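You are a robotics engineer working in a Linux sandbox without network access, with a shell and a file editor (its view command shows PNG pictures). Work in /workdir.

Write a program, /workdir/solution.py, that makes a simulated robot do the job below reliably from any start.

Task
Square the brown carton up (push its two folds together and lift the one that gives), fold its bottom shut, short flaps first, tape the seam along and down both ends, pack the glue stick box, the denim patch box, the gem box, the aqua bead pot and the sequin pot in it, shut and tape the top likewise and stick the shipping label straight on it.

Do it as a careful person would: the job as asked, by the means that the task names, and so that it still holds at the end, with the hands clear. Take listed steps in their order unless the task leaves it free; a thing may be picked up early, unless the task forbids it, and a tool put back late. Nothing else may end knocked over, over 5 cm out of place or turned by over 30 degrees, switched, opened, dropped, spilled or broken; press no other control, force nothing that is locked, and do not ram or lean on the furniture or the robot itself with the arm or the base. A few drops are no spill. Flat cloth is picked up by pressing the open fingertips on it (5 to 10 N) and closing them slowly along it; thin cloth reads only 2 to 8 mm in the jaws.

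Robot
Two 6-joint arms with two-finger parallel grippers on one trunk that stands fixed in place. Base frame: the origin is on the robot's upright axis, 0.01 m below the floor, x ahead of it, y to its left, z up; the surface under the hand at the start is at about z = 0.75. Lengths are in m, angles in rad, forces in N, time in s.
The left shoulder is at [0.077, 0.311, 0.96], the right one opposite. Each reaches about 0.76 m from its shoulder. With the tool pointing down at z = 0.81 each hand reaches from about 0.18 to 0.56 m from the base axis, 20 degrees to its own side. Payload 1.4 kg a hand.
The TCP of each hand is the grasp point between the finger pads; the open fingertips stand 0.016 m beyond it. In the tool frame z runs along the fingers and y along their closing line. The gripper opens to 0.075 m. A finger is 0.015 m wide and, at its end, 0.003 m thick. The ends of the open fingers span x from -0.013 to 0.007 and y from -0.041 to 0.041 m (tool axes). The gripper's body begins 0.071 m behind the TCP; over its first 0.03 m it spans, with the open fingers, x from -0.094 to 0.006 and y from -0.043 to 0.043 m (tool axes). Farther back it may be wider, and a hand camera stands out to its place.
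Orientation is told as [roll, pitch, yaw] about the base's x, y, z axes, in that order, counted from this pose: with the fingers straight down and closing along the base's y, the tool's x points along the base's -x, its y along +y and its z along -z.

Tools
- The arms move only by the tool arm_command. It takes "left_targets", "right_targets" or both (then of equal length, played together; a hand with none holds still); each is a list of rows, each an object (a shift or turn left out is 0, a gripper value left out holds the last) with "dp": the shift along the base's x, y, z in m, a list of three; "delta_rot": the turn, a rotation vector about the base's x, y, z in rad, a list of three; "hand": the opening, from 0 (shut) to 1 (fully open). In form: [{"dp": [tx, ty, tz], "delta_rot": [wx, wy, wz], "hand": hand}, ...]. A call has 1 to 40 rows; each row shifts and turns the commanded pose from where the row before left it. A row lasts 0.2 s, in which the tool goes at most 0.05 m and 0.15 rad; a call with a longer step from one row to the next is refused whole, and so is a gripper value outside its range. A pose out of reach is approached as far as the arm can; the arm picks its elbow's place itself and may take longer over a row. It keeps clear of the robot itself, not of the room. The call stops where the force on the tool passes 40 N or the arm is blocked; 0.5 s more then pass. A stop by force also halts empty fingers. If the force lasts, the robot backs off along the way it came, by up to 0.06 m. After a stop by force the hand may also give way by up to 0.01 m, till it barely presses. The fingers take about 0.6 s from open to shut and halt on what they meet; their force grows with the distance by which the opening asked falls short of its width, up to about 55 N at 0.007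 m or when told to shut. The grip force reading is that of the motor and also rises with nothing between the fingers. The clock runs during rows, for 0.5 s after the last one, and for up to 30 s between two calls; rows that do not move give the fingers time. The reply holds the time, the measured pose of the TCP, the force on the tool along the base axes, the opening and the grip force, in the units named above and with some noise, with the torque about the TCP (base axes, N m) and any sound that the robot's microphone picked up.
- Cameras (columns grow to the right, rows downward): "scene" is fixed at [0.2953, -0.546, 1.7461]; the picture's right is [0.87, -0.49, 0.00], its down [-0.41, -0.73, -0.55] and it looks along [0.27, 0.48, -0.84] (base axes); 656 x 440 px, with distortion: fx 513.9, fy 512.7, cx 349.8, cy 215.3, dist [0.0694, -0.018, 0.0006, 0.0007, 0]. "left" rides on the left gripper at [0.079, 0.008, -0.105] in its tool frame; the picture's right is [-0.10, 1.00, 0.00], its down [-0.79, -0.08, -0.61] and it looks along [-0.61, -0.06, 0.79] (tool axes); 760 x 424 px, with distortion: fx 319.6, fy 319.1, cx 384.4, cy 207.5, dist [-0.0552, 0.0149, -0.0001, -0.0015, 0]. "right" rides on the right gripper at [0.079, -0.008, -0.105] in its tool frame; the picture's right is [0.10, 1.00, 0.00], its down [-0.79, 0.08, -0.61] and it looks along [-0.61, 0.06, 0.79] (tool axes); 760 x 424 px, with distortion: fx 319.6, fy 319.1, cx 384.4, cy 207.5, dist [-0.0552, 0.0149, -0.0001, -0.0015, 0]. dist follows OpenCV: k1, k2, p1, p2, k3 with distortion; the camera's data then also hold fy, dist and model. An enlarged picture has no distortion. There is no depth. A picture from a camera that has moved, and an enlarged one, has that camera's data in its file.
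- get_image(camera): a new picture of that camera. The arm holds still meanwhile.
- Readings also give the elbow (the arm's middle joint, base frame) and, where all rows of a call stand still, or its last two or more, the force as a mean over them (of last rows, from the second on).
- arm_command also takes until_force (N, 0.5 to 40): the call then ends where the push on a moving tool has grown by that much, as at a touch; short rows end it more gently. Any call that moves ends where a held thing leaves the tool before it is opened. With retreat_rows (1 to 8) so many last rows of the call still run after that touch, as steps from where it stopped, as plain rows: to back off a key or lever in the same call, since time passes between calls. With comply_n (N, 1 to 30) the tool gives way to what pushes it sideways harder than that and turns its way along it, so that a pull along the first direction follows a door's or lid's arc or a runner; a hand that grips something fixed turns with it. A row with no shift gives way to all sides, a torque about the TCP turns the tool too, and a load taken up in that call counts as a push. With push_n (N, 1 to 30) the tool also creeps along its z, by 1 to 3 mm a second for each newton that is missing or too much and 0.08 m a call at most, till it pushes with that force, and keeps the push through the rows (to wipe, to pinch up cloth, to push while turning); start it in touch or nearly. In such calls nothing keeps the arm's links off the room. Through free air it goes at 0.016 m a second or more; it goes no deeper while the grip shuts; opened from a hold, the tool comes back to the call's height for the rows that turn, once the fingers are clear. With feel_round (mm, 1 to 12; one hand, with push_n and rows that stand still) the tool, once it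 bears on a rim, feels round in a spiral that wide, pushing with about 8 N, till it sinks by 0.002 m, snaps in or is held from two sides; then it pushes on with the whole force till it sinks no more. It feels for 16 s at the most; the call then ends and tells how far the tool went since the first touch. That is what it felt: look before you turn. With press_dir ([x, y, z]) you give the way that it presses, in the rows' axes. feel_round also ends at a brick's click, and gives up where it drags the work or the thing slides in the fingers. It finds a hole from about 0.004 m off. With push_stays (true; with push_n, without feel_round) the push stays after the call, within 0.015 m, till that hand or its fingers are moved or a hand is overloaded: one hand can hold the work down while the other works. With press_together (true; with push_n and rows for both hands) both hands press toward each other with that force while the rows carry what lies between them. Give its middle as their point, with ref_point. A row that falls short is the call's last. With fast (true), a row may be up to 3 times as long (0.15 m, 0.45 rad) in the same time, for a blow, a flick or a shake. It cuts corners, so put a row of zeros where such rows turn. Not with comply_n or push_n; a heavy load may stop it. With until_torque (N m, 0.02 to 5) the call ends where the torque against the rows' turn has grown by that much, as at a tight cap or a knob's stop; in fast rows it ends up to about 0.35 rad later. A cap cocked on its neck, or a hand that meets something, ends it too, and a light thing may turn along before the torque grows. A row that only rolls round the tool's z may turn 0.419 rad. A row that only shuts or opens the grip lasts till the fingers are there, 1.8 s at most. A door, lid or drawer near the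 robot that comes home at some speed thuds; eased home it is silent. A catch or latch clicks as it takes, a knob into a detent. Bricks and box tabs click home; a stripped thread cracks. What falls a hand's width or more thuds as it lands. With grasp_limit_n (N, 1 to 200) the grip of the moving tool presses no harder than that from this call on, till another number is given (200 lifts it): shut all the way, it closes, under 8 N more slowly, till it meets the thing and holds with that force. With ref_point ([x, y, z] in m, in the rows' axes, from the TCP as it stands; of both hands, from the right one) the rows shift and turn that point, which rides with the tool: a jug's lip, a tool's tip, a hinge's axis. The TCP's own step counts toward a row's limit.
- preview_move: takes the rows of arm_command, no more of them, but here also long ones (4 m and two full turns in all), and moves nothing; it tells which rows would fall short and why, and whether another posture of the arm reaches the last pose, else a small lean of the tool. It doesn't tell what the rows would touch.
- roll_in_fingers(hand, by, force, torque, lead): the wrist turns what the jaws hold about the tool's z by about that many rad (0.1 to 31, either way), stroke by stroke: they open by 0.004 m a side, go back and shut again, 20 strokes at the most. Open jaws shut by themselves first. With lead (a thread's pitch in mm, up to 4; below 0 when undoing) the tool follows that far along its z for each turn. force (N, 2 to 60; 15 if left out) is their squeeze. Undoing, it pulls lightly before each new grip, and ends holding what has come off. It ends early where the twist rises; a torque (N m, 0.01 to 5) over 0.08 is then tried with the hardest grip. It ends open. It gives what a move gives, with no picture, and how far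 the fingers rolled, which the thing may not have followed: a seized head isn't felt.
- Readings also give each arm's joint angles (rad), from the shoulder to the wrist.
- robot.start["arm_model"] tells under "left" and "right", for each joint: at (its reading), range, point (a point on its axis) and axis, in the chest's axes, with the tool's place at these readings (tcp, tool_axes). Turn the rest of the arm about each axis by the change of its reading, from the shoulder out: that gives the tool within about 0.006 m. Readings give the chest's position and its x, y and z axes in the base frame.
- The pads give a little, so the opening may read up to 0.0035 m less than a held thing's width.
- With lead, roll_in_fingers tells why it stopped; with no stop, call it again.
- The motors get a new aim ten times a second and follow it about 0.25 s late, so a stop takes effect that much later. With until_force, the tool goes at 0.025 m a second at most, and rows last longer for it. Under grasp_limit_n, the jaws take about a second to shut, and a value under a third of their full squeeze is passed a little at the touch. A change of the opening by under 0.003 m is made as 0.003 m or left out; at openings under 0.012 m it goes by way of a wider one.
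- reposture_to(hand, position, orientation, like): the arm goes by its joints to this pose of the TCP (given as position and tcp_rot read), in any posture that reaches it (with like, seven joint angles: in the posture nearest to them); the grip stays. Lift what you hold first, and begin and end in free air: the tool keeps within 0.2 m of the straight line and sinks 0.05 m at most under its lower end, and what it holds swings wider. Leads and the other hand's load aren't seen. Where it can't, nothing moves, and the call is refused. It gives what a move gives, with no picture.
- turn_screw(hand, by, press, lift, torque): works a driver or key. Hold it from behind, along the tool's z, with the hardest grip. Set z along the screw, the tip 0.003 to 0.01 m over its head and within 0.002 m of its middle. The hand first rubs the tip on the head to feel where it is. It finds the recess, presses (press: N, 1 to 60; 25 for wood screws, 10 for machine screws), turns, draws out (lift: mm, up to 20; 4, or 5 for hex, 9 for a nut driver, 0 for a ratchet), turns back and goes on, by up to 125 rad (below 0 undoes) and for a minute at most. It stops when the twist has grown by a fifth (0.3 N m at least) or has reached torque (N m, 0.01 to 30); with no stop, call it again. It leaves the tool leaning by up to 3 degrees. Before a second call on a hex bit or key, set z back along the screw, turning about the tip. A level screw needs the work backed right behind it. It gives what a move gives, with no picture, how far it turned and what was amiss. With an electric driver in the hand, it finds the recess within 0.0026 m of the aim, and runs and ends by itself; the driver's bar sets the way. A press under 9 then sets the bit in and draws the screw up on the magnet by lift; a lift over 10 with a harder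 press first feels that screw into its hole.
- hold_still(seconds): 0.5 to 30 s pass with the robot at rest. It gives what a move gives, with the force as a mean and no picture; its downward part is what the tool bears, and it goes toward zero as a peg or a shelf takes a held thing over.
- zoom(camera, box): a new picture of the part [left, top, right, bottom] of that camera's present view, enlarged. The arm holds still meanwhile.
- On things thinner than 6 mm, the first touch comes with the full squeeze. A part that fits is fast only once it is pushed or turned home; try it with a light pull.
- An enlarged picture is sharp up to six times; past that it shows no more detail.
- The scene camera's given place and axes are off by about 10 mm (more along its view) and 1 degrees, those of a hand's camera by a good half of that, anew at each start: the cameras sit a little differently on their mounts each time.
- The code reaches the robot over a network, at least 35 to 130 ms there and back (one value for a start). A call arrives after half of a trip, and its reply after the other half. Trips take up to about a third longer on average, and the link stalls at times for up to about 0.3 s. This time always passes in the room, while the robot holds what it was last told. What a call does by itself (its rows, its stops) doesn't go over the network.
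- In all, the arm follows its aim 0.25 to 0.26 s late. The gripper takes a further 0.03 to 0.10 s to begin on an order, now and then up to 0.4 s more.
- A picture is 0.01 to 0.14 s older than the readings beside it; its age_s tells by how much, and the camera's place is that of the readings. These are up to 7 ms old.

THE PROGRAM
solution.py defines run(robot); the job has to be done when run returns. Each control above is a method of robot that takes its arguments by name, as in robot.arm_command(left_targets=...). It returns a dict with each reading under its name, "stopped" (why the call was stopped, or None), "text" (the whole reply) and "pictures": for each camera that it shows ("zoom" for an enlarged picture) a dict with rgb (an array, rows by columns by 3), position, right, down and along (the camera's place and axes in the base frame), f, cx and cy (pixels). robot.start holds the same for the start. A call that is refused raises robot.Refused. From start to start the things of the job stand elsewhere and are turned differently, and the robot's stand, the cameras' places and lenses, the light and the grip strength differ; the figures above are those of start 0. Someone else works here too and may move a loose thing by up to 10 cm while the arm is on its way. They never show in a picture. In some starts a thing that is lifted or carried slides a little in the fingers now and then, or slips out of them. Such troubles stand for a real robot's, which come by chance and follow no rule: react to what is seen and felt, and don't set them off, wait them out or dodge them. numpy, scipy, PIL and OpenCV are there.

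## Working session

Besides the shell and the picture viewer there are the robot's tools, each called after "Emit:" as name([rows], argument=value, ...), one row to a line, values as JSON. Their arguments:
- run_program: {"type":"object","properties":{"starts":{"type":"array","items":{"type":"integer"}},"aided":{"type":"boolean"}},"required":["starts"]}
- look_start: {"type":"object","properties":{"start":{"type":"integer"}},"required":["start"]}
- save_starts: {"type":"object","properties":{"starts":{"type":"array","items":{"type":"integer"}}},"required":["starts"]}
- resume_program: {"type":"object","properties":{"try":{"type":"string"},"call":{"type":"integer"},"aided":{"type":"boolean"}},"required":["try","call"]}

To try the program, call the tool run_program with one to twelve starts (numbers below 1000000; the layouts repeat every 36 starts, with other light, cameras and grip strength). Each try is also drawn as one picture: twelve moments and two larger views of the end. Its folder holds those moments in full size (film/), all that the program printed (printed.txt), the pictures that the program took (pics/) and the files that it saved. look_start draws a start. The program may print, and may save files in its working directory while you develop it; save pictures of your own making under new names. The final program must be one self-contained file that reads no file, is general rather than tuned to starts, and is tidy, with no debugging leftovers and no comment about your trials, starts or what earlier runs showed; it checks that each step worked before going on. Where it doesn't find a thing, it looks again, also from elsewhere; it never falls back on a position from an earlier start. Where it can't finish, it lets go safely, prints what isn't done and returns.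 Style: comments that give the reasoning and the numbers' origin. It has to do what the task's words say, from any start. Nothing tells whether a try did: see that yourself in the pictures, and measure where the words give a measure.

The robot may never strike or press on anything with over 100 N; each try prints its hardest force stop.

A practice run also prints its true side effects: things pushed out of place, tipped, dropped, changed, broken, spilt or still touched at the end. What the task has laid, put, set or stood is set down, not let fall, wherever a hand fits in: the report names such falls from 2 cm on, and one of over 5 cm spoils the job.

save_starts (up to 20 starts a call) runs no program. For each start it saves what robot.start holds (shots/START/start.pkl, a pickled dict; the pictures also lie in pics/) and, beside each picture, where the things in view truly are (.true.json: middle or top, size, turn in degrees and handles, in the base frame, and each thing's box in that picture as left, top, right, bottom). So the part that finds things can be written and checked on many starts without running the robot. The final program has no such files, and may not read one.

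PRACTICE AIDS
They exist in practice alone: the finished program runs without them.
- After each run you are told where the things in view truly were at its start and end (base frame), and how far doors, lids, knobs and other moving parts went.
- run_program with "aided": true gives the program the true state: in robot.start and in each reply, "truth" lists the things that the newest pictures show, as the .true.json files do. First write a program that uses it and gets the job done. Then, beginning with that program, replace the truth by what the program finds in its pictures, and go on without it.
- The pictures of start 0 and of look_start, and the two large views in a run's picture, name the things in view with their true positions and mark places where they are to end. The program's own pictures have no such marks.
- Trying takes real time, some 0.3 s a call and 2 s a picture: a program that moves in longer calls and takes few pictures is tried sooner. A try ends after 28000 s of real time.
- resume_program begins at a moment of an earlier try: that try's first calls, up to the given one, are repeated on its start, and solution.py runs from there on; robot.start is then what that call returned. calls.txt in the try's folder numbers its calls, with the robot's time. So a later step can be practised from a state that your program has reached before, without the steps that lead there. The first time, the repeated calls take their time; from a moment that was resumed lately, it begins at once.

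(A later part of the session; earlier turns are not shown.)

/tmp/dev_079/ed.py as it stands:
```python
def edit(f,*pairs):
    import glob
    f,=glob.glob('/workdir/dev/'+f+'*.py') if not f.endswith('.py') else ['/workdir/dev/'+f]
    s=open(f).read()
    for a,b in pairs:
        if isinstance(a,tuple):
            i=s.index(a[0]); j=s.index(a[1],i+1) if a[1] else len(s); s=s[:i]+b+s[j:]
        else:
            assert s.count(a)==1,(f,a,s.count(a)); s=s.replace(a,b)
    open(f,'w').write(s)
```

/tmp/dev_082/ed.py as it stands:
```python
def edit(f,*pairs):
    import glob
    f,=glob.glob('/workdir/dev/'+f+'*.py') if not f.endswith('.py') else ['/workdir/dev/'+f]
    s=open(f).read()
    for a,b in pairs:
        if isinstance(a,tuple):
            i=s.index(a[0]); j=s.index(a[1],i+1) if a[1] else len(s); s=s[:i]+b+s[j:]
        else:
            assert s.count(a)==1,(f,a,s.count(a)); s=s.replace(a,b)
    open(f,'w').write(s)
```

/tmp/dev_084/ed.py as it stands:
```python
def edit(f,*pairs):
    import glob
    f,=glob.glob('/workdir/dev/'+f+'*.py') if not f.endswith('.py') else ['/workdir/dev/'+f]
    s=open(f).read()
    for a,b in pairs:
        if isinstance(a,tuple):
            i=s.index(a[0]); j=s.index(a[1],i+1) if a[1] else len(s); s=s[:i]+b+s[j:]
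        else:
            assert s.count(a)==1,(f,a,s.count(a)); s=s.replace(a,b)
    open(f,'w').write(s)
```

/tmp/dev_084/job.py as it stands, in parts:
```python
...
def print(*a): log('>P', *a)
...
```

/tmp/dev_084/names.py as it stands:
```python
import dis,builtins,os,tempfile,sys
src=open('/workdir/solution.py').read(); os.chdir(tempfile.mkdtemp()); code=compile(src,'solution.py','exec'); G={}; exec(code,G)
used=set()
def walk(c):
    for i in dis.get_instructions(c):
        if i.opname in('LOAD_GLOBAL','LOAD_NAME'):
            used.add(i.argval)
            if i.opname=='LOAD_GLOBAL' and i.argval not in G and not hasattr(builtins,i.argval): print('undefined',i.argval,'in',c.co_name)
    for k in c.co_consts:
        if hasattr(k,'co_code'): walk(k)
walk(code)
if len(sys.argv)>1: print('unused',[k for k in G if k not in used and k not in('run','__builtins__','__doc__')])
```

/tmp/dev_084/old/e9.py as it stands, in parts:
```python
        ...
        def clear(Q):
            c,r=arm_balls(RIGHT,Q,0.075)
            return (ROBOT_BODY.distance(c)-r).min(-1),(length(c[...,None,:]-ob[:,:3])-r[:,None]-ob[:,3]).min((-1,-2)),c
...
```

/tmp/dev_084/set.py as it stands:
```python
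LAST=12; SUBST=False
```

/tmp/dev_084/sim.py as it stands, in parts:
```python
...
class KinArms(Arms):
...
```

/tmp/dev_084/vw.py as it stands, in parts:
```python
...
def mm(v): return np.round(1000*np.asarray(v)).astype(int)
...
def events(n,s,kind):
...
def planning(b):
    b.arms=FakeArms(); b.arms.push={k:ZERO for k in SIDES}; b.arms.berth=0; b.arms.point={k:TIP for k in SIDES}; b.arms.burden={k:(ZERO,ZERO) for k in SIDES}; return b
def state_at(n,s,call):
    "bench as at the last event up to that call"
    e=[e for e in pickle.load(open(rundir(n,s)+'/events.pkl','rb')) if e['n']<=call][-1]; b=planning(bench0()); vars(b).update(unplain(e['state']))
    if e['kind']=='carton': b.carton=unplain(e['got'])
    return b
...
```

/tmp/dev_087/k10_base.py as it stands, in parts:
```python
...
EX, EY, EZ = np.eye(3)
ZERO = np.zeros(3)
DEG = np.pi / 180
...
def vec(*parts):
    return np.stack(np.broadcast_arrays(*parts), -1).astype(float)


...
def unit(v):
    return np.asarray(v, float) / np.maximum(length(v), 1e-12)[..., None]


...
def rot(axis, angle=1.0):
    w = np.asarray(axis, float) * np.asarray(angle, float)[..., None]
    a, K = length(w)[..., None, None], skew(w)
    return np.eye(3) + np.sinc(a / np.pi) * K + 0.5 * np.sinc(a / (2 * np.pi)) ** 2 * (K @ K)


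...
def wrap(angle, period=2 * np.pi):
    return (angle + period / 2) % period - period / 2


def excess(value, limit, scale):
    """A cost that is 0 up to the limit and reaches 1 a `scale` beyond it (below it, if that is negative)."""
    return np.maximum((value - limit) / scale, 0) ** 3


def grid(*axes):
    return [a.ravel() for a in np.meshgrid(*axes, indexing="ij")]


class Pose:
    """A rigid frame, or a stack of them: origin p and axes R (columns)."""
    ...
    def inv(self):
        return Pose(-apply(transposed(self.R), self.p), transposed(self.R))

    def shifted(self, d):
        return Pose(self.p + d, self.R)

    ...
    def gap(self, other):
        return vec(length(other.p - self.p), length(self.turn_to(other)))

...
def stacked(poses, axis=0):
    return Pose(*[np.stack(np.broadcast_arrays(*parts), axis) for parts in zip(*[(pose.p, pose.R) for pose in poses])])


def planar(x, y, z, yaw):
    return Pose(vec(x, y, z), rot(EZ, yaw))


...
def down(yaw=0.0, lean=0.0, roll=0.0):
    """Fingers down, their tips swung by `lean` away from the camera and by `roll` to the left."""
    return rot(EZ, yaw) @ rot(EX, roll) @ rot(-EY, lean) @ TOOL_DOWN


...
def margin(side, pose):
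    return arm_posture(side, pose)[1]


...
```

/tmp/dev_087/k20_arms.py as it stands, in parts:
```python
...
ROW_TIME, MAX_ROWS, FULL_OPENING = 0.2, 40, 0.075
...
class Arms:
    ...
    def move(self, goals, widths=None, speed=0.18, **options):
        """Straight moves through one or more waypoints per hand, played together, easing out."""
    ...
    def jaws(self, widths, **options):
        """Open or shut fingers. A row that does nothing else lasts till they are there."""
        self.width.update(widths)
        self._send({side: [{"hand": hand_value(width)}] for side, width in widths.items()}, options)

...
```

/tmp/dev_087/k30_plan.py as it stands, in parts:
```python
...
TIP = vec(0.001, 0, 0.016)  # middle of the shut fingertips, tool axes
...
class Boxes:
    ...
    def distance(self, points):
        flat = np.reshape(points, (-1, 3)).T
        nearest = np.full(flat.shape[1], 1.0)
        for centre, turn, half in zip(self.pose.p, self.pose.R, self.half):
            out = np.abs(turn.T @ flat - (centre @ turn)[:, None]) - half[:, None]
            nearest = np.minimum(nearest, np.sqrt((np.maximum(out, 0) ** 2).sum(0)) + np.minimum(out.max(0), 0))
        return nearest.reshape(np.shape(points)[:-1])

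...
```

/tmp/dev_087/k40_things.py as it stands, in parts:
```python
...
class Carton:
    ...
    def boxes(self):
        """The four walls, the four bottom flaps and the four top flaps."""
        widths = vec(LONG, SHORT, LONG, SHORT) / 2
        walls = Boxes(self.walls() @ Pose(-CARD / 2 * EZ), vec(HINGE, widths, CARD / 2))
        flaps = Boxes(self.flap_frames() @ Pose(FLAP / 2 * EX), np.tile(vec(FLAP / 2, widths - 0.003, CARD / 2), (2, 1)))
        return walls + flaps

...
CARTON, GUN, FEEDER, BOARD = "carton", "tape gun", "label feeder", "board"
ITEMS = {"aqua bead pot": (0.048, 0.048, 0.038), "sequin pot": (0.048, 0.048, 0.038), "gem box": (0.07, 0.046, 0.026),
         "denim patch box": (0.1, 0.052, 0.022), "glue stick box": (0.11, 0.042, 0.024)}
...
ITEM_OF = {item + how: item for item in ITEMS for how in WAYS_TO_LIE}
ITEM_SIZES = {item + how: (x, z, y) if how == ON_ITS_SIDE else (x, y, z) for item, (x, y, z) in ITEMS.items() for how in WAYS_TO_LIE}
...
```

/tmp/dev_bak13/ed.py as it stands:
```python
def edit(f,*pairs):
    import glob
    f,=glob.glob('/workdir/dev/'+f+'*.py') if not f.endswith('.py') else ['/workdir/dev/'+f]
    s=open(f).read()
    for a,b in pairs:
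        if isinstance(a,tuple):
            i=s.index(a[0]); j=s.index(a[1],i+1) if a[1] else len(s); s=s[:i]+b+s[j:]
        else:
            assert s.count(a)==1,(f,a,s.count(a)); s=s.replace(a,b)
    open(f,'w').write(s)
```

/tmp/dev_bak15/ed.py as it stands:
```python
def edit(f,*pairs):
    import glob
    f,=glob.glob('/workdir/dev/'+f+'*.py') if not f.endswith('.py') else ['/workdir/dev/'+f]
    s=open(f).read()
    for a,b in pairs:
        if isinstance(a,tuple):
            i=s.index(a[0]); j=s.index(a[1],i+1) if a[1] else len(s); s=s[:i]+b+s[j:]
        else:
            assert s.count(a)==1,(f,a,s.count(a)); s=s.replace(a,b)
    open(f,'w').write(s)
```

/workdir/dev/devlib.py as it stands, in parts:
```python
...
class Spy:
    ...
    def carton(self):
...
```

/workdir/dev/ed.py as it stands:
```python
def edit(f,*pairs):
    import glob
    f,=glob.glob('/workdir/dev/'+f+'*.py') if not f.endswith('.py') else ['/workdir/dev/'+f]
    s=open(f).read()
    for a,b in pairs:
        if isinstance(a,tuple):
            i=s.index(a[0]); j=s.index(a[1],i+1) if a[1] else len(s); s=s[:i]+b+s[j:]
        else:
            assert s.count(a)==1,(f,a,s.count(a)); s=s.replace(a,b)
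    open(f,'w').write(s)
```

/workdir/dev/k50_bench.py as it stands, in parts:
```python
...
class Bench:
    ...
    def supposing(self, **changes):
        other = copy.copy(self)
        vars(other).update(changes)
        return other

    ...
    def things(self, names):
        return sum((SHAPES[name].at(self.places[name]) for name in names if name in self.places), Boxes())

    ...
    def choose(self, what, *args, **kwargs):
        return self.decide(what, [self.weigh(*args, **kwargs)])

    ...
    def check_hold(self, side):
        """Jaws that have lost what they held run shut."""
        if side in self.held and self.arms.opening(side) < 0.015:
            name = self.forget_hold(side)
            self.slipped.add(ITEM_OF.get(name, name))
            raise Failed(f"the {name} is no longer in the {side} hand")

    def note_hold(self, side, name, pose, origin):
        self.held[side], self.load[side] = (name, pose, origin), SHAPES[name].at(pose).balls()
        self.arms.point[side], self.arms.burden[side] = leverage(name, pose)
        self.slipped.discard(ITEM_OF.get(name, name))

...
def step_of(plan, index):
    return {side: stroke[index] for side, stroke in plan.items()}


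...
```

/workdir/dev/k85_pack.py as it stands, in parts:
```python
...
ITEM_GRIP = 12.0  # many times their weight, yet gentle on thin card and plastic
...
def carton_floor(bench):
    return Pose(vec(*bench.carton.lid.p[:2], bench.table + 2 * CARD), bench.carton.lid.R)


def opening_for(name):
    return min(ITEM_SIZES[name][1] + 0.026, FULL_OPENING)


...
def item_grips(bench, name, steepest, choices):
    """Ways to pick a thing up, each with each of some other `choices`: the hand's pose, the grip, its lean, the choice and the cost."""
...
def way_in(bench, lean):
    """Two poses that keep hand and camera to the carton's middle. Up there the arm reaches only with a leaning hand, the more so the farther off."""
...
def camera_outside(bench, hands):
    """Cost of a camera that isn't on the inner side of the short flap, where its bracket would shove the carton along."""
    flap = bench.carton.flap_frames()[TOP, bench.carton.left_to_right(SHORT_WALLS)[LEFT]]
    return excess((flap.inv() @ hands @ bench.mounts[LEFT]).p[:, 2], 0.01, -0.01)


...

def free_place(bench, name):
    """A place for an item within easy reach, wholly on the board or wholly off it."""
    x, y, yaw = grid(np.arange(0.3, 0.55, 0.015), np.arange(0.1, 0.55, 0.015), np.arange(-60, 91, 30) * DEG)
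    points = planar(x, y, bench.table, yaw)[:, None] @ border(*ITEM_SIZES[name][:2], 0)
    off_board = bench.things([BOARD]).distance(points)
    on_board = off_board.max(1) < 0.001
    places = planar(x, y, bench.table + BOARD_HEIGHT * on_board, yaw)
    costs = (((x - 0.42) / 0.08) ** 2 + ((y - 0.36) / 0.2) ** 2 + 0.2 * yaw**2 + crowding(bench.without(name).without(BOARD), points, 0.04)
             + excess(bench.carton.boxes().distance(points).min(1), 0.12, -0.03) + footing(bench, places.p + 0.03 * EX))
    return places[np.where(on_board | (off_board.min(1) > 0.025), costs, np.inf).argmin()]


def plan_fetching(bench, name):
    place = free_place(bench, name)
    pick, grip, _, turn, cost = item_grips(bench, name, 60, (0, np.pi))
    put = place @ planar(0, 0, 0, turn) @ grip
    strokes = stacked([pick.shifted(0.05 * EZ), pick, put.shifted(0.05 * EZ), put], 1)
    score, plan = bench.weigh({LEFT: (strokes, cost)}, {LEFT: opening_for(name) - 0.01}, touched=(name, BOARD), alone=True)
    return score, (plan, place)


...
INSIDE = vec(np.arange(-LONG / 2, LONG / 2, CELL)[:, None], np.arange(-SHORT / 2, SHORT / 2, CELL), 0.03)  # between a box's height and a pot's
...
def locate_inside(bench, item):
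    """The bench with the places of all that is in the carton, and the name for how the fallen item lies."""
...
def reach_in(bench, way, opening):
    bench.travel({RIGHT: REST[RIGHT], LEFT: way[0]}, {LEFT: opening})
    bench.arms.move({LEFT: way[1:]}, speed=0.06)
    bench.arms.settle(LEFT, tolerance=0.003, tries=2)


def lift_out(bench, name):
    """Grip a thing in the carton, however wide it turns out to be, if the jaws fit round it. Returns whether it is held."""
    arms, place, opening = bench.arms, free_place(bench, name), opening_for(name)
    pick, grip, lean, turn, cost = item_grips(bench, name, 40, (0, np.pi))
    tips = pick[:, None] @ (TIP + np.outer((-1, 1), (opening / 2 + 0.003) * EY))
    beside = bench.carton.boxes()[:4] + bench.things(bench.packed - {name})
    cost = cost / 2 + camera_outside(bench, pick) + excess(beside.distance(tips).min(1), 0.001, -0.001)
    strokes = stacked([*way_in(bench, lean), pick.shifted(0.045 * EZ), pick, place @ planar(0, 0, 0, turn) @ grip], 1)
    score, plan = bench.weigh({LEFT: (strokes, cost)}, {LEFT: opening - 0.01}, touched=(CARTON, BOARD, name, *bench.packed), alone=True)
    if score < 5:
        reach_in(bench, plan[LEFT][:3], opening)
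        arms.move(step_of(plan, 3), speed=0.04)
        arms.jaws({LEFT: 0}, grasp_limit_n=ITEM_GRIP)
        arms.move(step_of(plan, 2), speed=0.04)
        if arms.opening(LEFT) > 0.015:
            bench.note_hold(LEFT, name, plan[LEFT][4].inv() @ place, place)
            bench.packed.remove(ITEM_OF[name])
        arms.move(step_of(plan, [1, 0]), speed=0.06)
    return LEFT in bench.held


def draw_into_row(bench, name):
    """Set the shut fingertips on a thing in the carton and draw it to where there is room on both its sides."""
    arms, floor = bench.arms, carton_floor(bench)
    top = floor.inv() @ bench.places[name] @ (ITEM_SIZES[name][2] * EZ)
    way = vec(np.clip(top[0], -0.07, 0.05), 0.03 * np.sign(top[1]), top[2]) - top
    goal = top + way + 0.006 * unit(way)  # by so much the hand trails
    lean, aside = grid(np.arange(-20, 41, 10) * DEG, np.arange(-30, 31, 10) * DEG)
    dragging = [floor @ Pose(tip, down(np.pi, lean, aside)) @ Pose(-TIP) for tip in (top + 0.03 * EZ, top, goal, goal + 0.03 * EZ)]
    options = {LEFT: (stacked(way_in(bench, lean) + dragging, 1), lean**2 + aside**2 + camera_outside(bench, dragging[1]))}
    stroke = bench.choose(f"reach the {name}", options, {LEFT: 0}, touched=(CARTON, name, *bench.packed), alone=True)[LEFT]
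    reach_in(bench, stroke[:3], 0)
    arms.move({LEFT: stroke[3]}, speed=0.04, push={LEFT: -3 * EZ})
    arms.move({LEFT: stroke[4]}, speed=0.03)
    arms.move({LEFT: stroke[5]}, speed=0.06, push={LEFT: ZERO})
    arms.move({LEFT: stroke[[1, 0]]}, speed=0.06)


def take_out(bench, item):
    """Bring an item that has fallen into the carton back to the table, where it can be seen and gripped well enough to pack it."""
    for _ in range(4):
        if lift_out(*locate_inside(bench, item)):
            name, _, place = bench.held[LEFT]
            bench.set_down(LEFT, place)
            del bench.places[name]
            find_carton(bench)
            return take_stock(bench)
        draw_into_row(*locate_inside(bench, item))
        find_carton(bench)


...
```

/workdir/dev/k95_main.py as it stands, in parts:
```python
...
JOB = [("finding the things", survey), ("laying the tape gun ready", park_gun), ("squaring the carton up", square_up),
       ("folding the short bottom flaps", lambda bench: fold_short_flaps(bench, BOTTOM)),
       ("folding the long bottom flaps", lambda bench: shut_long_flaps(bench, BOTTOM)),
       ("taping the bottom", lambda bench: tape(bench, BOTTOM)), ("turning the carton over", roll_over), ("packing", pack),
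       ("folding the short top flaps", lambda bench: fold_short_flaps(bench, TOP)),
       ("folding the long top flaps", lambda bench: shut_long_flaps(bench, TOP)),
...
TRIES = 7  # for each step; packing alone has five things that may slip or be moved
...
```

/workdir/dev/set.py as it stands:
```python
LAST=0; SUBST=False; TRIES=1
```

```bash
cd /workdir && sed -n 90,112p dev/k70_carton.py; cat > dev/a.py <<'E'
exec(open('/workdir/dev/vw.py').read())
class Stop(Exception): pass
def scores(there,name,v=0):
    out=[]
    def weigh(o,op,**k):
        s,plan=Bench.weigh(there,o,op,**k); out.append(round(float(s),1))
        if v and s>3: print('   steps',[round(float(Bench.weigh(there,{LEFT:(plan[LEFT][None,i:i+1],0)},op,**k)[0]),1) for i in range(len(plan[LEFT]))], plan[LEFT][-1].p.round(2))
        raise Stop
    there.weigh=weigh
    for f in (lift_out,draw_into_row):
        try: f(there,name)
        except Stop: pass
    return out
t=time.time()
for e,load in events(86,3015,'inside'):
    b,V=load(); F=carton_floor(b); planning(b); b.look=lambda *a:V[:1]; b.views=lambda *a:V[1:]; b.arms.jaws=lambda *a:None
    b.packed={e['name']}
    there,name=locate_inside(b,e['name']); p=F.inv()@there.places[name]; tr=V[0].e['truth'].get(e['name'])
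    print(e['n'],name,mm(p.p),round(p.yaw/DEG),'true',tr and mm(F.inv()@(tr['centre']+b.off)),scores(there,name,1),round(time.time()-t))
for name,xs,ys in (('sequin pot',(-.095,-.07,0,.07,.095),(-.061,-.045,-.03,.03,.045,.061)),('gem box',(-.084,0,.084),(-.061,-.045,-.03,.03,.045,.061)),('denim patch box',(-.069,0,.069),(-.058,-.04,-.03,.03,.04,.058))):
    print(name); b.packed={name}
    for x in xs: print(x,[scores(b.supposing(places={**b.places,name:F@planar(x,y,0,0)}),name) for y in ys])
E
timeout 500 python3 dev/a.py
```

```text
def upright(x, y, yaw, end):
    """The pose of the carton's middle when it stands with `end` up. At yaw 0 a long wall faces the robot."""
    return Pose(vec(x, y, 0), rot(EZ, yaw) @ rot(EY, np.pi / 2 if end == BOTTOM else -np.pi / 2))


def room_for_carton(bench, points):
    """How far points are from the other things. The carton strays by some 0.025 when carried or taped, and a touch would buckle the label."""
    label = FEEDER_SHAPE[1].at(bench.places[FEEDER])
    return np.minimum((bench.clutter + bench.things(bench.places)).distance(points), label.distance(points) - 0.025)


def crowding(bench, points, gap):
    """The cost of the carton, given by points all over it, having less than `gap` to the other things."""
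    return excess(room_for_carton(bench, points).min(-1, initial=gap), gap, -gap / 2)


def swerve(bench, points):
    """The carton's corners swing out as it turns. The shift that best clears the `points` that it takes up midway, and the cost then."""
    shifts = vec(*grid(*[np.linspace(-0.045, 0.045, 7)] * 2), 0)
    costs = crowding(bench, points[room_for_carton(bench, points) < 0.08] + shifts[:, None], 0.014) + 10 * length(shifts)
    return shifts[costs.argmin()], costs.min()

503 sequin pot [-83  38   0] 0 true [-91  39  24] [1.3, 1.2] 0
524 sequin pot [-88  26   0] 0 true [-92  25  24] [1.2, 2.0] 1
547 sequin pot [-79   6   0] 0 true [-85   4  24] [0.3, 0.7] 1
   steps [0.0, 0.0, 1.4, 12.1, 13.5] [0.39 0.37 0.77]
601 gem box [19 34  0] 0 true [17 36 12] [13.8, 0.0] 1
   steps [0.0, 0.0, 0.9, 13.2, 13.5] [0.39 0.37 0.77]
625 gem box [20 32  0] 0 true [18 32 12] [13.8, 0.0] 2
   steps [0.0, 0.0, 0.5, 11.8, 13.5] [0.39 0.37 0.77]
647 gem box [16 24  0] 0 true [16 22 11] [13.7, 0.0] 2
   steps [0.0, 0.0, 0.7, 8.3, 8.0, 0.9] [ 0.36 -0.01  0.82]
700 denim patch box [ 44 -23   0] 4 true [ 40 -23  24] [1.0, 8.3] 3
   steps [0.0, 0.0, 3.1, 3.1, 2.9] [0.4  0.34 0.78]
753 glue stick box (on its side) [-3 66  0] 0 true [-4 69 21] [4.4, 0.2] 3
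   steps [0.0, 0.0, 7.3, 7.3, 2.7] [0.42 0.34 0.78]
774 glue stick box (on its side) [-3 71  0] -2 true [-4 69 21] [8.8, 0.6] 3
   steps [0.0, 0.0, 7.5, 7.5, 2.9] [0.4  0.34 0.78]
795 glue stick box (on its side) [-4 72  0] 0 true [-6 70 21] [8.8, 0.9] 4
sequin pot
-0.095 [[6.7, 2.5], [6.6, 2.9], [3.4, 3.2], [3.1, 3.6], [7.8, 3.2], [6.8, 2.6]]
-0.07 [[5.3, 1.1], [5.0, 0.3], [0.5, 0.3], [0.5, 0.3], [5.0, 0.3], [5.3, 0.4]]
0 [[6.7, 3.5], [5.3, 0.3], [4.7, 0.2], [5.7, 0.1], [5.3, 0.3], [6.1, 0.8]]
0.07 [[10.6, 38.2], [10.5, 27.3], [4.9, 5.8], [8.6, 3.6], [9.8, 3.7], [8.8, 3.9]]
0.095 [[10.7, 36.2], [10.6, 27.4], [7.0, 18.1], [9.3, 32.0], [10.7, 32.2], [8.8, 32.5]]
gem box
-0.084 [[5.9, 3.2], [6.8, 2.5], [0.5, 2.7], [0.5, 2.2], [6.8, 2.7], [7.7, 2.1]]
0 [[8.3, 3.5], [11.5, 1.2], [8.2, 0.9], [8.3, 0.3], [17.5, 0.4], [10.2, 1.3]]
0.084 [[29.1, 31.3], [29.1, 23.5], [29.1, 19.8], [29.3, 26.7], [32.3, 27.2], [29.7, 27.8]]
denim patch box
-0.069 [[6.1, 2.0], [1.3, 0.3], [0.5, 0.3], [0.5, 0.3], [1.3, 0.3], [6.3, 0.6]]
0 [[5.1, 2.1], [1.4, 1.7], [0.7, 1.3], [0.6, 0.5], [1.3, 0.6], [6.2, 1.0]]
0.069 [[5.7, 23.9], [5.3, 7.3], [2.3, 7.2], [1.2, 8.0], [2.1, 8.1], [10.5, 8.4]]
```

```bash
cd /workdir && python3 - <<'E'
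exec(open('/workdir/dev/ed.py').read())
edit('k85',
('''def free_place(bench, name):
    """A place for an item within easy reach, wholly on the board or wholly off it."""''','''def free_places(bench, name):
    """Places for an item, wholly on the board or wholly off it, and their costs for being crowded or hard to reach."""'''),
("""    return places[np.where(on_board | (off_board.min(1) > 0.025), costs, np.inf).argmin()]
""","""    level = on_board | (off_board.min(1) > 0.025)
    return places[level], costs[level]
"""),
("""    place = free_place(bench, name)
    pick, grip, _, turn""","""    places, costs = free_places(bench, name)
    place = places[costs.argmin()]
    pick, grip, _, turn"""),
(("def lift_out(bench, name):","def take_out("),'''def lift_out(bench, name):
    """Grip a thing in the carton, however wide it turns out to be, if the jaws fit round it. Returns whether it is held."""
    arms, opening = bench.arms, opening_for(name)
    pick, _, lean, _, cost = item_grips(bench, name, 40, [0])
    tips = pick[:, None] @ (TIP + np.outer((-1, 1), (opening / 2 + 0.003) * EY))
    beside = bench.carton.boxes()[:4] + bench.things(bench.packed - {name})
    cost = cost / 2 + camera_outside(bench, pick) + excess(beside.distance(tips).min(1), 0.001, -0.001)
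    strokes = stacked([*way_in(bench, lean), pick.shifted(0.045 * EZ), pick], 1)
    score, plan = bench.weigh({LEFT: (strokes, cost)}, {LEFT: opening - 0.01}, touched=(CARTON, name, *bench.packed), alone=True)
    if score > 5:
        return False
    # Gripped at a slant, the thing turns to lie square in the jaws.
    hand, (places, costs) = bench.places[name].inv() @ plan[LEFT][3], free_places(bench, name)
    grip = Pose(hand.p, rot(EZ, vec(0, np.pi)) @ down(0, np.arctan2(-hand.R[2, 0], -hand.R[2, 2])))
    return False


def draw_into_row(bench, name):
    """Set the shut fingertips on a thing in the carton and draw it to where there is room on both its sides."""
    arms, floor, (long, _, high) = bench.arms, carton_floor(bench), ITEM_SIZES[name]
    place = floor.inv() @ bench.places[name]
    way = vec(np.clip(place.p[0], -0.07, 0.04), 0.03 * np.sign(place.p[1]), place.p[2]) - place.p
    way += 0.006 * unit(way)  # by so much the hand trails
    lean, aside, along = grid(np.arange(-30, 41, 10) * DEG, np.arange(-30, 31, 10) * DEG, np.linspace(-1, 1, 5) * (long / 2 - 0.014))
    dragging = [floor @ Pose(place @ vec(along, 0, high) + shift, down(np.pi, lean, aside)) @ Pose(-TIP)
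                for shift in (0.03 * EZ, ZERO, way, way + 0.03 * EZ)]
    cost = lean**2 + aside**2 + (along / 0.03) ** 2 + camera_outside(bench, dragging[1])
    stroke = bench.choose(f"reach the {name}", {LEFT: (stacked(way_in(bench, lean) + dragging, 1), cost)}, {LEFT: 0},
                          touched=(CARTON, name, *bench.packed), alone=True)[LEFT]
    reach_in(bench, stroke[:3], 0)
    arms.move({LEFT: stroke[3]}, speed=0.04, push={LEFT: -3 * EZ})
    arms.move({LEFT: stroke[4]}, speed=0.03)
    arms.move({LEFT: stroke[5]}, speed=0.06, push={LEFT: ZERO})
    arms.move({LEFT: stroke[[1, 0]]}, speed=0.06)


'''))
E
grep -n "^def down" -A6 dev/k*.py; sed -n '/^class Pose/,/^def /p' dev/k10_base.py; grep -n "^def grid" -A4 dev/k10_base.py
```

```text
dev/k10_base.py:148:def down(yaw=0.0, lean=0.0, roll=0.0):
dev/k10_base.py-149-    """Fingers down, their tips swung by `lean` away from the camera and by `roll` to the left."""
dev/k10_base.py-150-    return rot(EZ, yaw) @ rot(EX, roll) @ rot(-EY, lean) @ TOOL_DOWN
dev/k10_base.py-151-
dev/k10_base.py-152-
dev/k10_base.py-153-# ----------------------------------------------------------------------------
dev/k10_base.py-154-# Arm kinematics (lengths and ranges are those of robot.start["arm_model"])
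class Pose:
    """A rigid frame, or a stack of them: origin p and axes R (columns)."""

    def __init__(self, p=ZERO, R=np.eye(3)):
        p, R = np.asarray(p, float), np.asarray(R, float)
        self.shape = np.broadcast_shapes(p.shape[:-1], R.shape[:-2])
        self.p, self.R = np.broadcast_to(p, self.shape + (3,)), np.broadcast_to(R, self.shape + (3, 3))

    def __matmul__(self, other):
        if isinstance(other, Pose):
            return Pose(self @ other.p, self.R @ other.R)
        return self.p + apply(self.R, other)

    def __getitem__(self, index):
        return Pose(self.p[index], self.R[index])

    def __len__(self):
        return self.shape[0]

    def inv(self):
        return Pose(-apply(transposed(self.R), self.p), transposed(self.R))

    def shifted(self, d):
        return Pose(self.p + d, self.R)

    def turned(self, w, about=None):
        about = self.p if about is None else np.asarray(about, float)
        return Pose(about + apply(rot(w), self.p - about), rot(w) @ self.R)

    def turn_to(self, other):
        return rotvec(other.R @ transposed(self.R))

    def toward(self, other, share):
        share = np.asarray(share, float)[..., None]
        return Pose(self.p + share * (other.p - self.p), rot(share * self.turn_to(other)) @ self.R)

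    def gap(self, other):
        return vec(length(other.p - self.p), length(self.turn_to(other)))

    @property
    def yaw(self):
        return np.arctan2(self.R[..., 1, 0], self.R[..., 0, 0])


def stacked(poses, axis=0):
80:def grid(*axes):
81-    return [a.ravel() for a in np.meshgrid(*axes, indexing="ij")]
82-
83-
84-class Pose:
```

```bash
cd /workdir && python3 - <<'E'
exec(open('/workdir/dev/ed.py').read())
edit('k85',
(("def lift_out(bench, name):","def draw_into_row("),'''def lift_out(bench, name):
    """Grip a thing in the carton, however wide it turns out to be, if the jaws fit round it. Returns whether it is held."""
    arms, opening = bench.arms, opening_for(name)
    picks, grips, lean, _, cost = item_grips(bench, name, 40, [0])
    tips = picks[:, None] @ (TIP + np.outer((-1, 1), (opening / 2 + 0.003) * EY))
    beside = bench.carton.boxes()[:4] + bench.things(bench.packed - {name})
    cost = cost / 2 + camera_outside(bench, picks) + excess(beside.distance(tips).min(1), 0.001, -0.001)
    strokes = stacked([*way_in(bench, lean), picks.shifted(0.045 * EZ), picks], 1)
    score, plan = bench.weigh({LEFT: (strokes, cost)}, {LEFT: opening - 0.01}, touched=(CARTON, name, *bench.packed), alone=True)
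    if score > 5:
        return False
    grip, (places, costs) = grips[picks.gap(plan[LEFT][3]).sum(1).argmin()], free_places(bench, name)
    put = bench.choose(f"put the {name} down", {LEFT: (places[:, None] @ grip, costs)}, {LEFT: opening}, touched=(BOARD,), alone=True)[LEFT][0]
    reach_in(bench, plan[LEFT][:3], opening)
    arms.move(step_of(plan, 3), speed=0.04)
    arms.jaws({LEFT: 0}, grasp_limit_n=ITEM_GRIP)
    arms.move(step_of(plan, 2), speed=0.04)
    if arms.opening(LEFT) > 0.015:
        bench.note_hold(LEFT, name, grip.inv(), put @ grip.inv())
        bench.packed.remove(ITEM_OF[name])
    arms.move(step_of(plan, [1, 0]), speed=0.06)
    return LEFT in bench.held


'''))
E
cat > dev/a.py <<'E'
exec(open('/workdir/dev/vw.py').read())
class Stop(Exception): pass
def scores(there,name,v=0):
    out=[]
    def weigh(o,op,**k):
        s,plan=Bench.weigh(there,o,op,**k); out.append(round(float(s),1))
        if v and s>3: print('   steps',[round(float(Bench.weigh(there,{LEFT:(plan[LEFT][None,i:i+1],0)},op,**k)[0]),1) for i in range(len(plan[LEFT]))], plan[LEFT][-1].p.round(2))
        return s,plan
    def travel(*a): raise Stop
    there.weigh=weigh; there.travel=travel
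    for f in (lift_out,draw_into_row):
        try: f(there,name)
        except (Stop,Failed): pass
    return '/'.join(map(str,out))
t=time.time()
for e,load in events(86,3015,'inside'):
    b,V=load(); F=carton_floor(b); planning(b); b.look=lambda *a:V[:1]; b.views=lambda *a:V[1:]; b.arms.jaws=lambda *a:None
    b.packed={e['name']}
    there,name=locate_inside(b,e['name']); p=F.inv()@there.places[name]; tr=V[0].e['truth'].get(e['name'])
    print(e['n'],name,mm(p.p),round(p.yaw/DEG),'true',tr and mm(F.inv()@(tr['centre']+b.off)),scores(there,name,1),round(time.time()-t))
for b in (b,state_at(83,3013,600)):
  F=carton_floor(b); print(F.p,F.yaw/DEG-90)
  for name,xs,ys in (('sequin pot',(-.095,-.07,0,.04,.07,.095),(-.061,-.045,-.03,.03,.045,.061)),('gem box',(-.084,0,.04,.084),(-.061,-.045,-.03,.03,.045,.061)),('denim patch box',(-.069,0,.069),(-.058,-.04,-.03,.03,.04,.058))):
    print(name); b.packed={name}
    for x in xs: print(x,[scores(b.supposing(places={**b.places,name:F@planar(x,y,0,0)}),name) for y in ys])
E
timeout 500 python3 dev/a.py
```

```text
503 sequin pot [-83  38   0] 0 true [-91  39  24] 1.3/0.1/0.5 0
524 sequin pot [-88  26   0] 0 true [-92  25  24] 1.2/0.1/0.7 1
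547 sequin pot [-79   6   0] 0 true [-85   4  24] 0.3/0.1/0.4 1
601 gem box [19 34  0] 0 true [17 36 12] 0.7/0.4/0.0 2
625 gem box [20 32  0] 0 true [18 32 12] 0.6/0.4/0.0 2
647 gem box [16 24  0] 0 true [16 22 11] 0.3/0.4/0.0 2
700 denim patch box [ 44 -23   0] 4 true [ 40 -23  24] 1.0/0.3/1.0 3
   steps [0.0, 0.0, 3.1, 3.1] [ 0.37 -0.13  0.78]
753 glue stick box (on its side) [-3 66  0] 0 true [-4 69 21] 4.4/0.2/0.2 3
   steps [0.0, 0.0, 7.3, 7.3] [ 0.38 -0.14  0.78]
774 glue stick box (on its side) [-3 71  0] -2 true [-4 69 21] 8.8/0.6 3
   steps [0.0, 0.0, 7.5, 7.5] [ 0.37 -0.14  0.78]
795 glue stick box (on its side) [-4 72  0] 0 true [-6 70 21] 8.8/0.9 4
[ 0.384 -0.063  0.753] 66.3217934099803
sequin pot
-0.095 ['4.5/0.3/1.4', '5.9/1.3', '3.4/0.1/1.4', '3.1/0.1/1.3', '7.8/1.5', '6.8/1.4']
-0.07 ['2.3/0.3/1.0', '1.6/0.3/0.3', '0.5/0.1/0.3', '0.5/0.1/0.3', '5.0/0.1/0.3', '5.3/0.4']
0 ['1.0/0.3/3.5', '1.6/0.3/0.1', '0.5/0.3/0.1', '0.3/0.3/0.1', '3.3/0.3/0.1', '2.4/0.3/0.3']
0.04 ['1.0/0.3/4.8', '1.6/0.3/1.0', '1.0/0.3/0.2', '0.3/0.3/0.2', '1.5/0.5/0.3', '2.9/0.3/0.7']
0.07 ['1.4/0.3/23.9', '1.6/0.3/20.7', '1.2/0.3/6.3', '0.7/0.5/6.8', '2.1/0.5/5.3', '3.1/0.3/4.6']
0.095 ['3.2/0.3/36.4', '3.0/0.3/28.3', '3.9/0.3/19.9', '3.2/0.5/28.2', '6.0/28.6', '4.1/0.5/28.9']
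gem box
-0.084 ['5.9/3.2', '6.8/0.9', '0.5/0.2/0.8', '0.5/0.2/0.8', '6.8/0.9', '7.6/1.3']
0 ['6.2/3.5', '9.2/0.2', '0.5/0.3/0.2', '0.6/0.3/0.2', '9.2/0.2', '7.5/0.4']
0.04 ['7.4/5.0', '11.2/1.3', '0.8/0.3/0.6', '0.9/0.3/0.4', '17.4/0.4', '10.2/0.6']
0.084 ['7.9/38.6', '13.2/33.7', '4.1/0.4/20.6', '2.3/0.5/17.3', '20.4/17.5', '10.4/17.8']
denim patch box
-0.069 ['6.1/2.0', '1.3/0.2/0.3', '0.5/0.2/0.3', '0.5/0.2/0.3', '1.3/0.2/0.3', '6.3/0.6']
0 ['5.1/2.1', '1.4/0.3/0.5', '0.7/0.3/0.4', '0.6/0.3/0.4', '1.3/0.3/0.4', '6.2/0.7']
0.069 ['5.7/22.0', '5.3/18.4', '2.3/0.3/10.2', '1.2/0.3/5.5', '2.1/0.3/5.6', '10.5/5.8']
[0.42  0.009 0.747] 39.72122151099788
sequin pot
-0.095 ['5.4/1.3', '7.4/1.0', '2.9/1.0/0.8', '2.7/1.0/1.0', '5.8/1.2', '5.6/1.2']
-0.07 ['2.9/1.0/0.4', '2.2/1.0/0.3', '0.5/1.0/0.3', '0.5/1.0/0.3', '1.6/1.0/0.3', '1.9/1.0/0.4']
0 ['1.0/1.0/0.1', '2.0/1.0/0.1', '0.3/1.0/0.0', '0.3/1.0/0.1', '1.6/1.0/0.1', '1.0/1.0/2.8']
0.04 ['1.0/1.0/0.5', '1.7/1.3/0.3', '0.1/1.0/0.2', '0.2/1.0/0.2', '1.6/1.0/0.4', '1.0/1.0/4.7']
0.07 ['2.1/1.0/2.9', '2.0/1.0/2.9', '0.6/1.3/2.8', '1.0/1.1/4.0', '1.6/1.0/6.1', '1.3/1.0/9.6']
0.095 ['3.9/1.0/19.9', '4.6/1.3/20.0', '4.3/1.3/19.0', '4.4/1.3/16.8', '4.6/1.3/16.8', '3.4/1.0/22.6']
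gem box
-0.084 ['5.8/1.0', '7.1/0.7', '0.5/0.1/0.9', '0.5/0.1/0.7', '7.0/0.8', '5.3/1.1']
0 ['7.5/0.3', '10.1/0.1', '0.5/0.1/0.0', '0.5/0.1/0.1', '9.6/0.1', '6.3/3.5']
0.04 ['7.6/0.5', '11.6/0.4', '0.7/0.1/0.2', '0.8/0.1/0.3', '11.6/0.6', '6.7/4.9']
0.084 ['9.2/13.7', '13.7/13.1', '1.6/0.2/12.6', '2.2/0.2/20.4', '13.0/19.5', '6.0/28.1']
denim patch box
-0.069 ['5.5/0.6', '1.3/1.3/0.3', '0.5/1.3/0.3', '0.5/1.3/0.3', '1.3/1.3/0.3', '5.3/1.6']
0 ['6.2/0.5', '1.3/1.3/0.0', '0.6/1.3/0.0', '0.6/1.3/0.1', '1.3/1.3/0.1', '5.1/2.1']
0.069 ['6.6/5.1', '2.1/1.3/4.8', '1.0/1.3/4.6', '1.3/1.3/3.5', '2.2/1.3/3.6', '5.5/4.4']
```

```bash
cd /workdir && python3 - <<'E'
exec(open('/workdir/dev/ed.py').read())
edit('k85',
("""    cost = cost / 2 + camera_outside(bench, picks) + excess(beside.distance(tips).min(1), 0.001, -0.001)
    strokes = stacked([*way_in(bench, lean), picks.shifted(0.045 * EZ), picks], 1)
""","""    askew = 1 + picks.R[:, :, 1] @ carton_floor(bench).R[:, 1]
    cost = cost / 2 + 8 * askew + camera_outside(bench, picks) + excess(beside.distance(tips).min(1), 0.001, -0.001)
    strokes = stacked([*way_in(bench, lean), picks.shifted(0.045 * EZ), picks], 1)
"""))
E
cat > dev/drop.py <<'E'

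# ---- practice fixture: let each item go once over the carton, to exercise the recovery ----
_inside, _lift, _draw, _travel, _weigh, DROPPED, RNG = locate_inside, lift_out, draw_into_row, Bench.travel, Bench.weigh, set(), np.random.default_rng()
def travel(b, goals, widths=None):
    _travel(b, goals, widths)
    if LEFT in b.held and LEFT in goals and b.held[LEFT][0] in ITEMS and b.held[LEFT][0] not in DROPPED:
        F, at = carton_floor(b), b.arms.aim[LEFT]
        if (np.abs(F.inv() @ at.p)[:2] < (0.12, 0.085)).all():
            DROPPED.add(b.held[LEFT][0])
            for _ in range(30):
                to = at.shifted(F.R @ vec(RNG.uniform(-0.01, 0.14), RNG.uniform(-0.03, 0.03), 0.005))
                if margin(LEFT, to) > 0.03 and abs((F.inv() @ to.p)[1]) < 0.05: b.arms.move({LEFT: to}, speed=0.08); break
            b.arms.jaws({LEFT: FULL_OPENING}); b.arms.jaws({LEFT: 0}); b.check_hold(LEFT)
def weigh(b, *a, **k):
    out = _weigh(b, *a, **k); SCORES.append(round(float(out[0]), 1)); return out
Bench.travel, Bench.weigh, SCORES = travel, weigh, []
def inside_truth(b, item):
    F, t = carton_floor(b), b.robot.truth[item]
    return f"{item.split()[0]} {mm(F.inv() @ (t['centre'] + b.off))} y{wrap(t['yaw'] * DEG - F.yaw, np.pi) / DEG:.0f} t{t['tilt']}"
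def locate_inside(b, item):
    n0, st, err = len(VIEWLOG), b.robot.state_fn(), None
    try: there, name = _inside(b, item)
    except Failed as e: err = e
    EVENTS.append(dict(kind='inside', name=item, n=b.robot.n, views=(n0, len(VIEWLOG)), step=b.step, state=st))
    s = '; '.join(inside_truth(b, k) for k in [item, *(b.packed - {item})])
    if err: log(f'> #{b.robot.n} INSIDE FAILED', s); raise err
    p = carton_floor(b).inv() @ there.places[name]
    log(f'> #{b.robot.n} INSIDE', name, mm(p.p), round(p.yaw / DEG), '| true', s)
    return there, name
def lift_out(b, name):
    SCORES.clear(); ok = _lift(b, name); log(f'> #{b.robot.n} LIFT', ok, SCORES, mm(b.arms.opening(LEFT))); return ok
def draw_into_row(b, name):
    SCORES.clear(); _draw(b, name); log(f'> #{b.robot.n} DRAWN', SCORES)
_pack = pack
def pack(b):
    if not hasattr(b, 'fallen_in'): b.fallen_in = set()
    if not hasattr(b, 'slipped'): b.slipped = set()
    _pack(b)
    log('> PACKED', b.slipped, '; '.join(inside_truth(b, k) for k in ITEMS))
JOB[7] = ("packing", pack); TRIES = 10
E
grep -n "class KinBench" -A32 dev/*.py | cut -d- -f3- | cut -c1-200 | head -60; grep -n "class KinArms" -A25 dev/*.py | cut -d- -f3- | cut -c1-200 | head -40;  cat dev/S
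```

```text
dev/sim.py:14:class KinBench(Bench):
    def __init__(s): pass
    def wait(s,t): s.arms.t+=t
    def views(s,*k): s.arms.t+=2*len(k); return []
    def decide(s,what,plans):
        sc=min(p[0] for p in plans)
        if not what.startswith('look') or sc>6: OUT.append(f"{'-'.join(w[:5] for w in what.split() if w not in('the','a','carton'))}:{sc:.1f}"+'!'*int(sc>4))
        return Bench.decide(s,what,plans)
def require(c,t):
    if ('room' in t or 'brought' in t) and not c: raise Failed(t)
def find_carton(b,*a): return []
def has_moved(*a): return False
def find(b,name,near): b.places[name]=b.places[name].shifted(0.09*unit((near-b.places[name].p)*(1,1,0)))
def check_gun_in_hand(b): pass
def fit_place(v,parts,near,*a,**k): return near,1
def fit_outline(v,m,spread,*a,**k): return np.zeros(len(spread)),1
exec(open('/workdir/dev/stubs.py').read())
def kin(s):
    b=KinBench(); vars(b).update(vars(layout(0))); vars(b).update(vars(layout(s))); b.arms=KinArms(); b.held={}; b.gun_home=None; b.packed=set(); b.label_grip=None; b.mount_errors=dict.fromkeys(SIDES,
    if GUN not in b.places: c=b.carton.pose.p; b.places[GUN]=planar(c[0]+0.04,c[1]-0.41,b.table,0)
    return b
if __name__=='__main__':
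  a,z=map(int,sys.argv[1].split(','))
  for s in map(int,sys.argv[2:]):
    b=kin(s); OUT=[]; t=time.time()
    try:
        for k,(what,step) in list(enumerate(JOB+[TIDYING]))[1:z+1]:
            if k==a: OUT=[]
            step(b); m=b.carton.middle.p
            OUT.append(f'({m[0]:.2f},{m[1]:.2f},{b.carton.lid.yaw/DEG-90:.0f})'*(k in(3,4,7,9))+f'm{b.arms.worst:.2f}!'*int(b.arms.worst<0.02)+'|'); b.arms.worst=9
    except Failed as e: OUT.append(f'FAILED {e}')
    print(s,' '.join(OUT),f'T{b.arms.t:.0f} cpu{time.time()-t:.0f}',flush=True)
dev/sim.py:4:class KinArms(Arms):
    def __init__(s):
        s.aim=dict(REST); s.width=dict.fromkeys(SIDES,0.); s.push={k:np.zeros(3) for k in SIDES}; s.point={}; s.burden={}; s.t=0; s.worst=9; s.reply={}; s.berth=0.
    def play(s,paths,widths=None,push=None,**o):
        s.width.update(widths or {}); s.push.update({k:np.array(v,float) for k,v in (push or {}).items()})
        for k,p in paths.items(): s.aim[k]=p[len(p)-1]; s.worst=min(s.worst,min(margin(k,x) for x in p))
        s.t+=0.6+0.2*max(map(len,paths.values()))
    def pose(s,k): return s.aim[k]
    def opening(s,k): return max(s.width[k],0.016)
    def force(s,k): return ZERO
class KinBench(Bench):
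    def __init__(s): pass
    def wait(s,t): s.arms.t+=t
    def views(s,*k): s.arms.t+=2*len(k); return []
    def decide(s,what,plans):
        sc=min(p[0] for p in plans)
        if not what.startswith('look') or sc>6: OUT.append(f"{'-'.join(w[:5] for w in what.split() if w not in('the','a','carton'))}:{sc:.1f}"+'!'*int(sc>4))
        return Bench.decide(s,what,plans)
def require(c,t):
    if ('room' in t or 'brought' in t) and not c: raise Failed(t)
def find_carton(b,*a): return []
def has_moved(*a): return False
def find(b,name,near): b.places[name]=b.places[name].shifted(0.09*unit((near-b.places[name].p)*(1,1,0)))
def check_gun_in_hand(b): pass
def fit_place(v,parts,near,*a,**k): return near,1
def fit_outline(v,m,spread,*a,**k): return np.zeros(len(spread)),1
#!/bin/bash
# S first,last layouts...   (two processes)
export OMP_NUM_THREADS=1 OPENBLAS_NUM_THREADS=1; r=$1; shift
echo "$@" | tr ' ' '\n' | xargs -P2 -n1 python3 /workdir/dev/sim.py $r 2>&1 | tee /tmp/sim.txt | sort -n -s
```

```bash
cd /workdir && cat > dev/a.py <<'E'
exec(open('/workdir/dev/vw.py').read())
_s=open('/workdir/dev/sim.py').read(); exec(_s[_s.index('class KinArms'):_s.index('class KinBench')])
def find_carton(b,*a): return []
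def take_stock(b): print('stock',b.packed,list(b.places),b.last_ways,b.slipped)
VIEWLOG,EVENTS=[],[]
exec(open('/workdir/dev/drop.py').read())
for e,load in events(86,3015,'inside'):
    if e['n'] not in (503,700,774): continue
    b,V=load(); b.arms=KinArms(); b.look=lambda *a:V[:1]; b.views=lambda *a:V[1:]; b.arms.jaws=lambda w,**k:b.arms.width.update(w)
    b.packed={e['name'],'sequin pot'}; b.slipped={e['name']}; DROPPED.update(ITEMS)
    class R: n=0; truth=V[0].e['truth']; state_fn=lambda:0
    b.robot=R
    take_out(b,e['name']); print(b.arms.worst,b.held)
E
timeout 500 python3 dev/a.py; echo "LAST=8; SUBST=False" > dev/set.py; python3 dev/build.py job.py,set.py,drop.py 0 && python3 dev/names.py
```

```text
> #0 INSIDE sequin pot [-83  38   0] 0 | true sequin [-91  39  24] y-82 t88
> #0 LIFT True [1.5, 0.1] 16
stock set() ['label feeder', 'board', 'aqua bead pot', 'gem box', 'denim patch box', 'glue stick box', 'tape gun'] {'tape gun': (array([ 0.332, -0.632,  0.746]), array([ 0.378, -0.558,  0.775])), 'sequin pot': (array([0.405, 0.355, 0.746]), array([0.405, 0.355, 0.772]))} set()
0.23021153562208818 {}
> #0 INSIDE denim patch box [ 44 -23   0] 4 | true denim [ 40 -23  24] y3 t35; sequin [-85   3  24] y-59 t88
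> #0 LIFT True [1.1, 0.3] 16
stock {'sequin pot'} ['label feeder', 'board', 'aqua bead pot', 'glue stick box', 'tape gun'] {'tape gun': (array([ 0.332, -0.632,  0.746]), array([ 0.378, -0.558,  0.775])), 'sequin pot': (array([0.498, 0.248, 0.754]), array([ 0.399, -0.086,  0.973])), 'gem box': (array([0.425, 0.201, 0.754]), array([ 0.351, -0.075,  0.973])), 'denim patch box': (array([0.42 , 0.25 , 0.754]), array([0.444, 0.25 , 0.774]))} set()
0.21168508228788374 {}
> #0 INSIDE glue stick box (on its side) [-3 71  0] -2 | true glue [-4 69 21] y-1 t90; sequin [-83   3  24] y-59 t88
> #0 LIFT False [9.2] 16
> #0 INSIDE glue stick box (on its side) [-3 71  0] -2 | true glue [-4 69 21] y-1 t90; sequin [-83   3  24] y-59 t88
> #0 DRAWN [0.6]
> #0 INSIDE glue stick box (on its side) [-3 71  0] -2 | true glue [-4 69 21] y-1 t90; sequin [-83   3  24] y-59 t88
> #0 LIFT False [9.2] 16
> #0 INSIDE glue stick box (on its side) [-3 71  0] -2 | true glue [-4 69 21] y-1 t90; sequin [-83   3  24] y-59 t88
> #0 DRAWN [0.6]
> #0 INSIDE glue stick box (on its side) [-3 71  0] -2 | true glue [-4 69 21] y-1 t90; sequin [-83   3  24] y-59 t88
> #0 LIFT False [9.2] 16
> #0 INSIDE glue stick box (on its side) [-3 71  0] -2 | true glue [-4 69 21] y-1 t90; sequin [-83   3  24] y-59 t88
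> #0 DRAWN [0.6]
> #0 INSIDE glue stick box (on its side) [-3 71  0] -2 | true glue [-4 69 21] y-1 t90; sequin [-83   3  24] y-59 t88
> #0 LIFT False [9.2] 16
> #0 INSIDE glue stick box (on its side) [-3 71  0] -2 | true glue [-4 69 21] y-1 t90; sequin [-83   3  24] y-59 t88
> #0 DRAWN [0.6]
0.23021153562208818 {}
```

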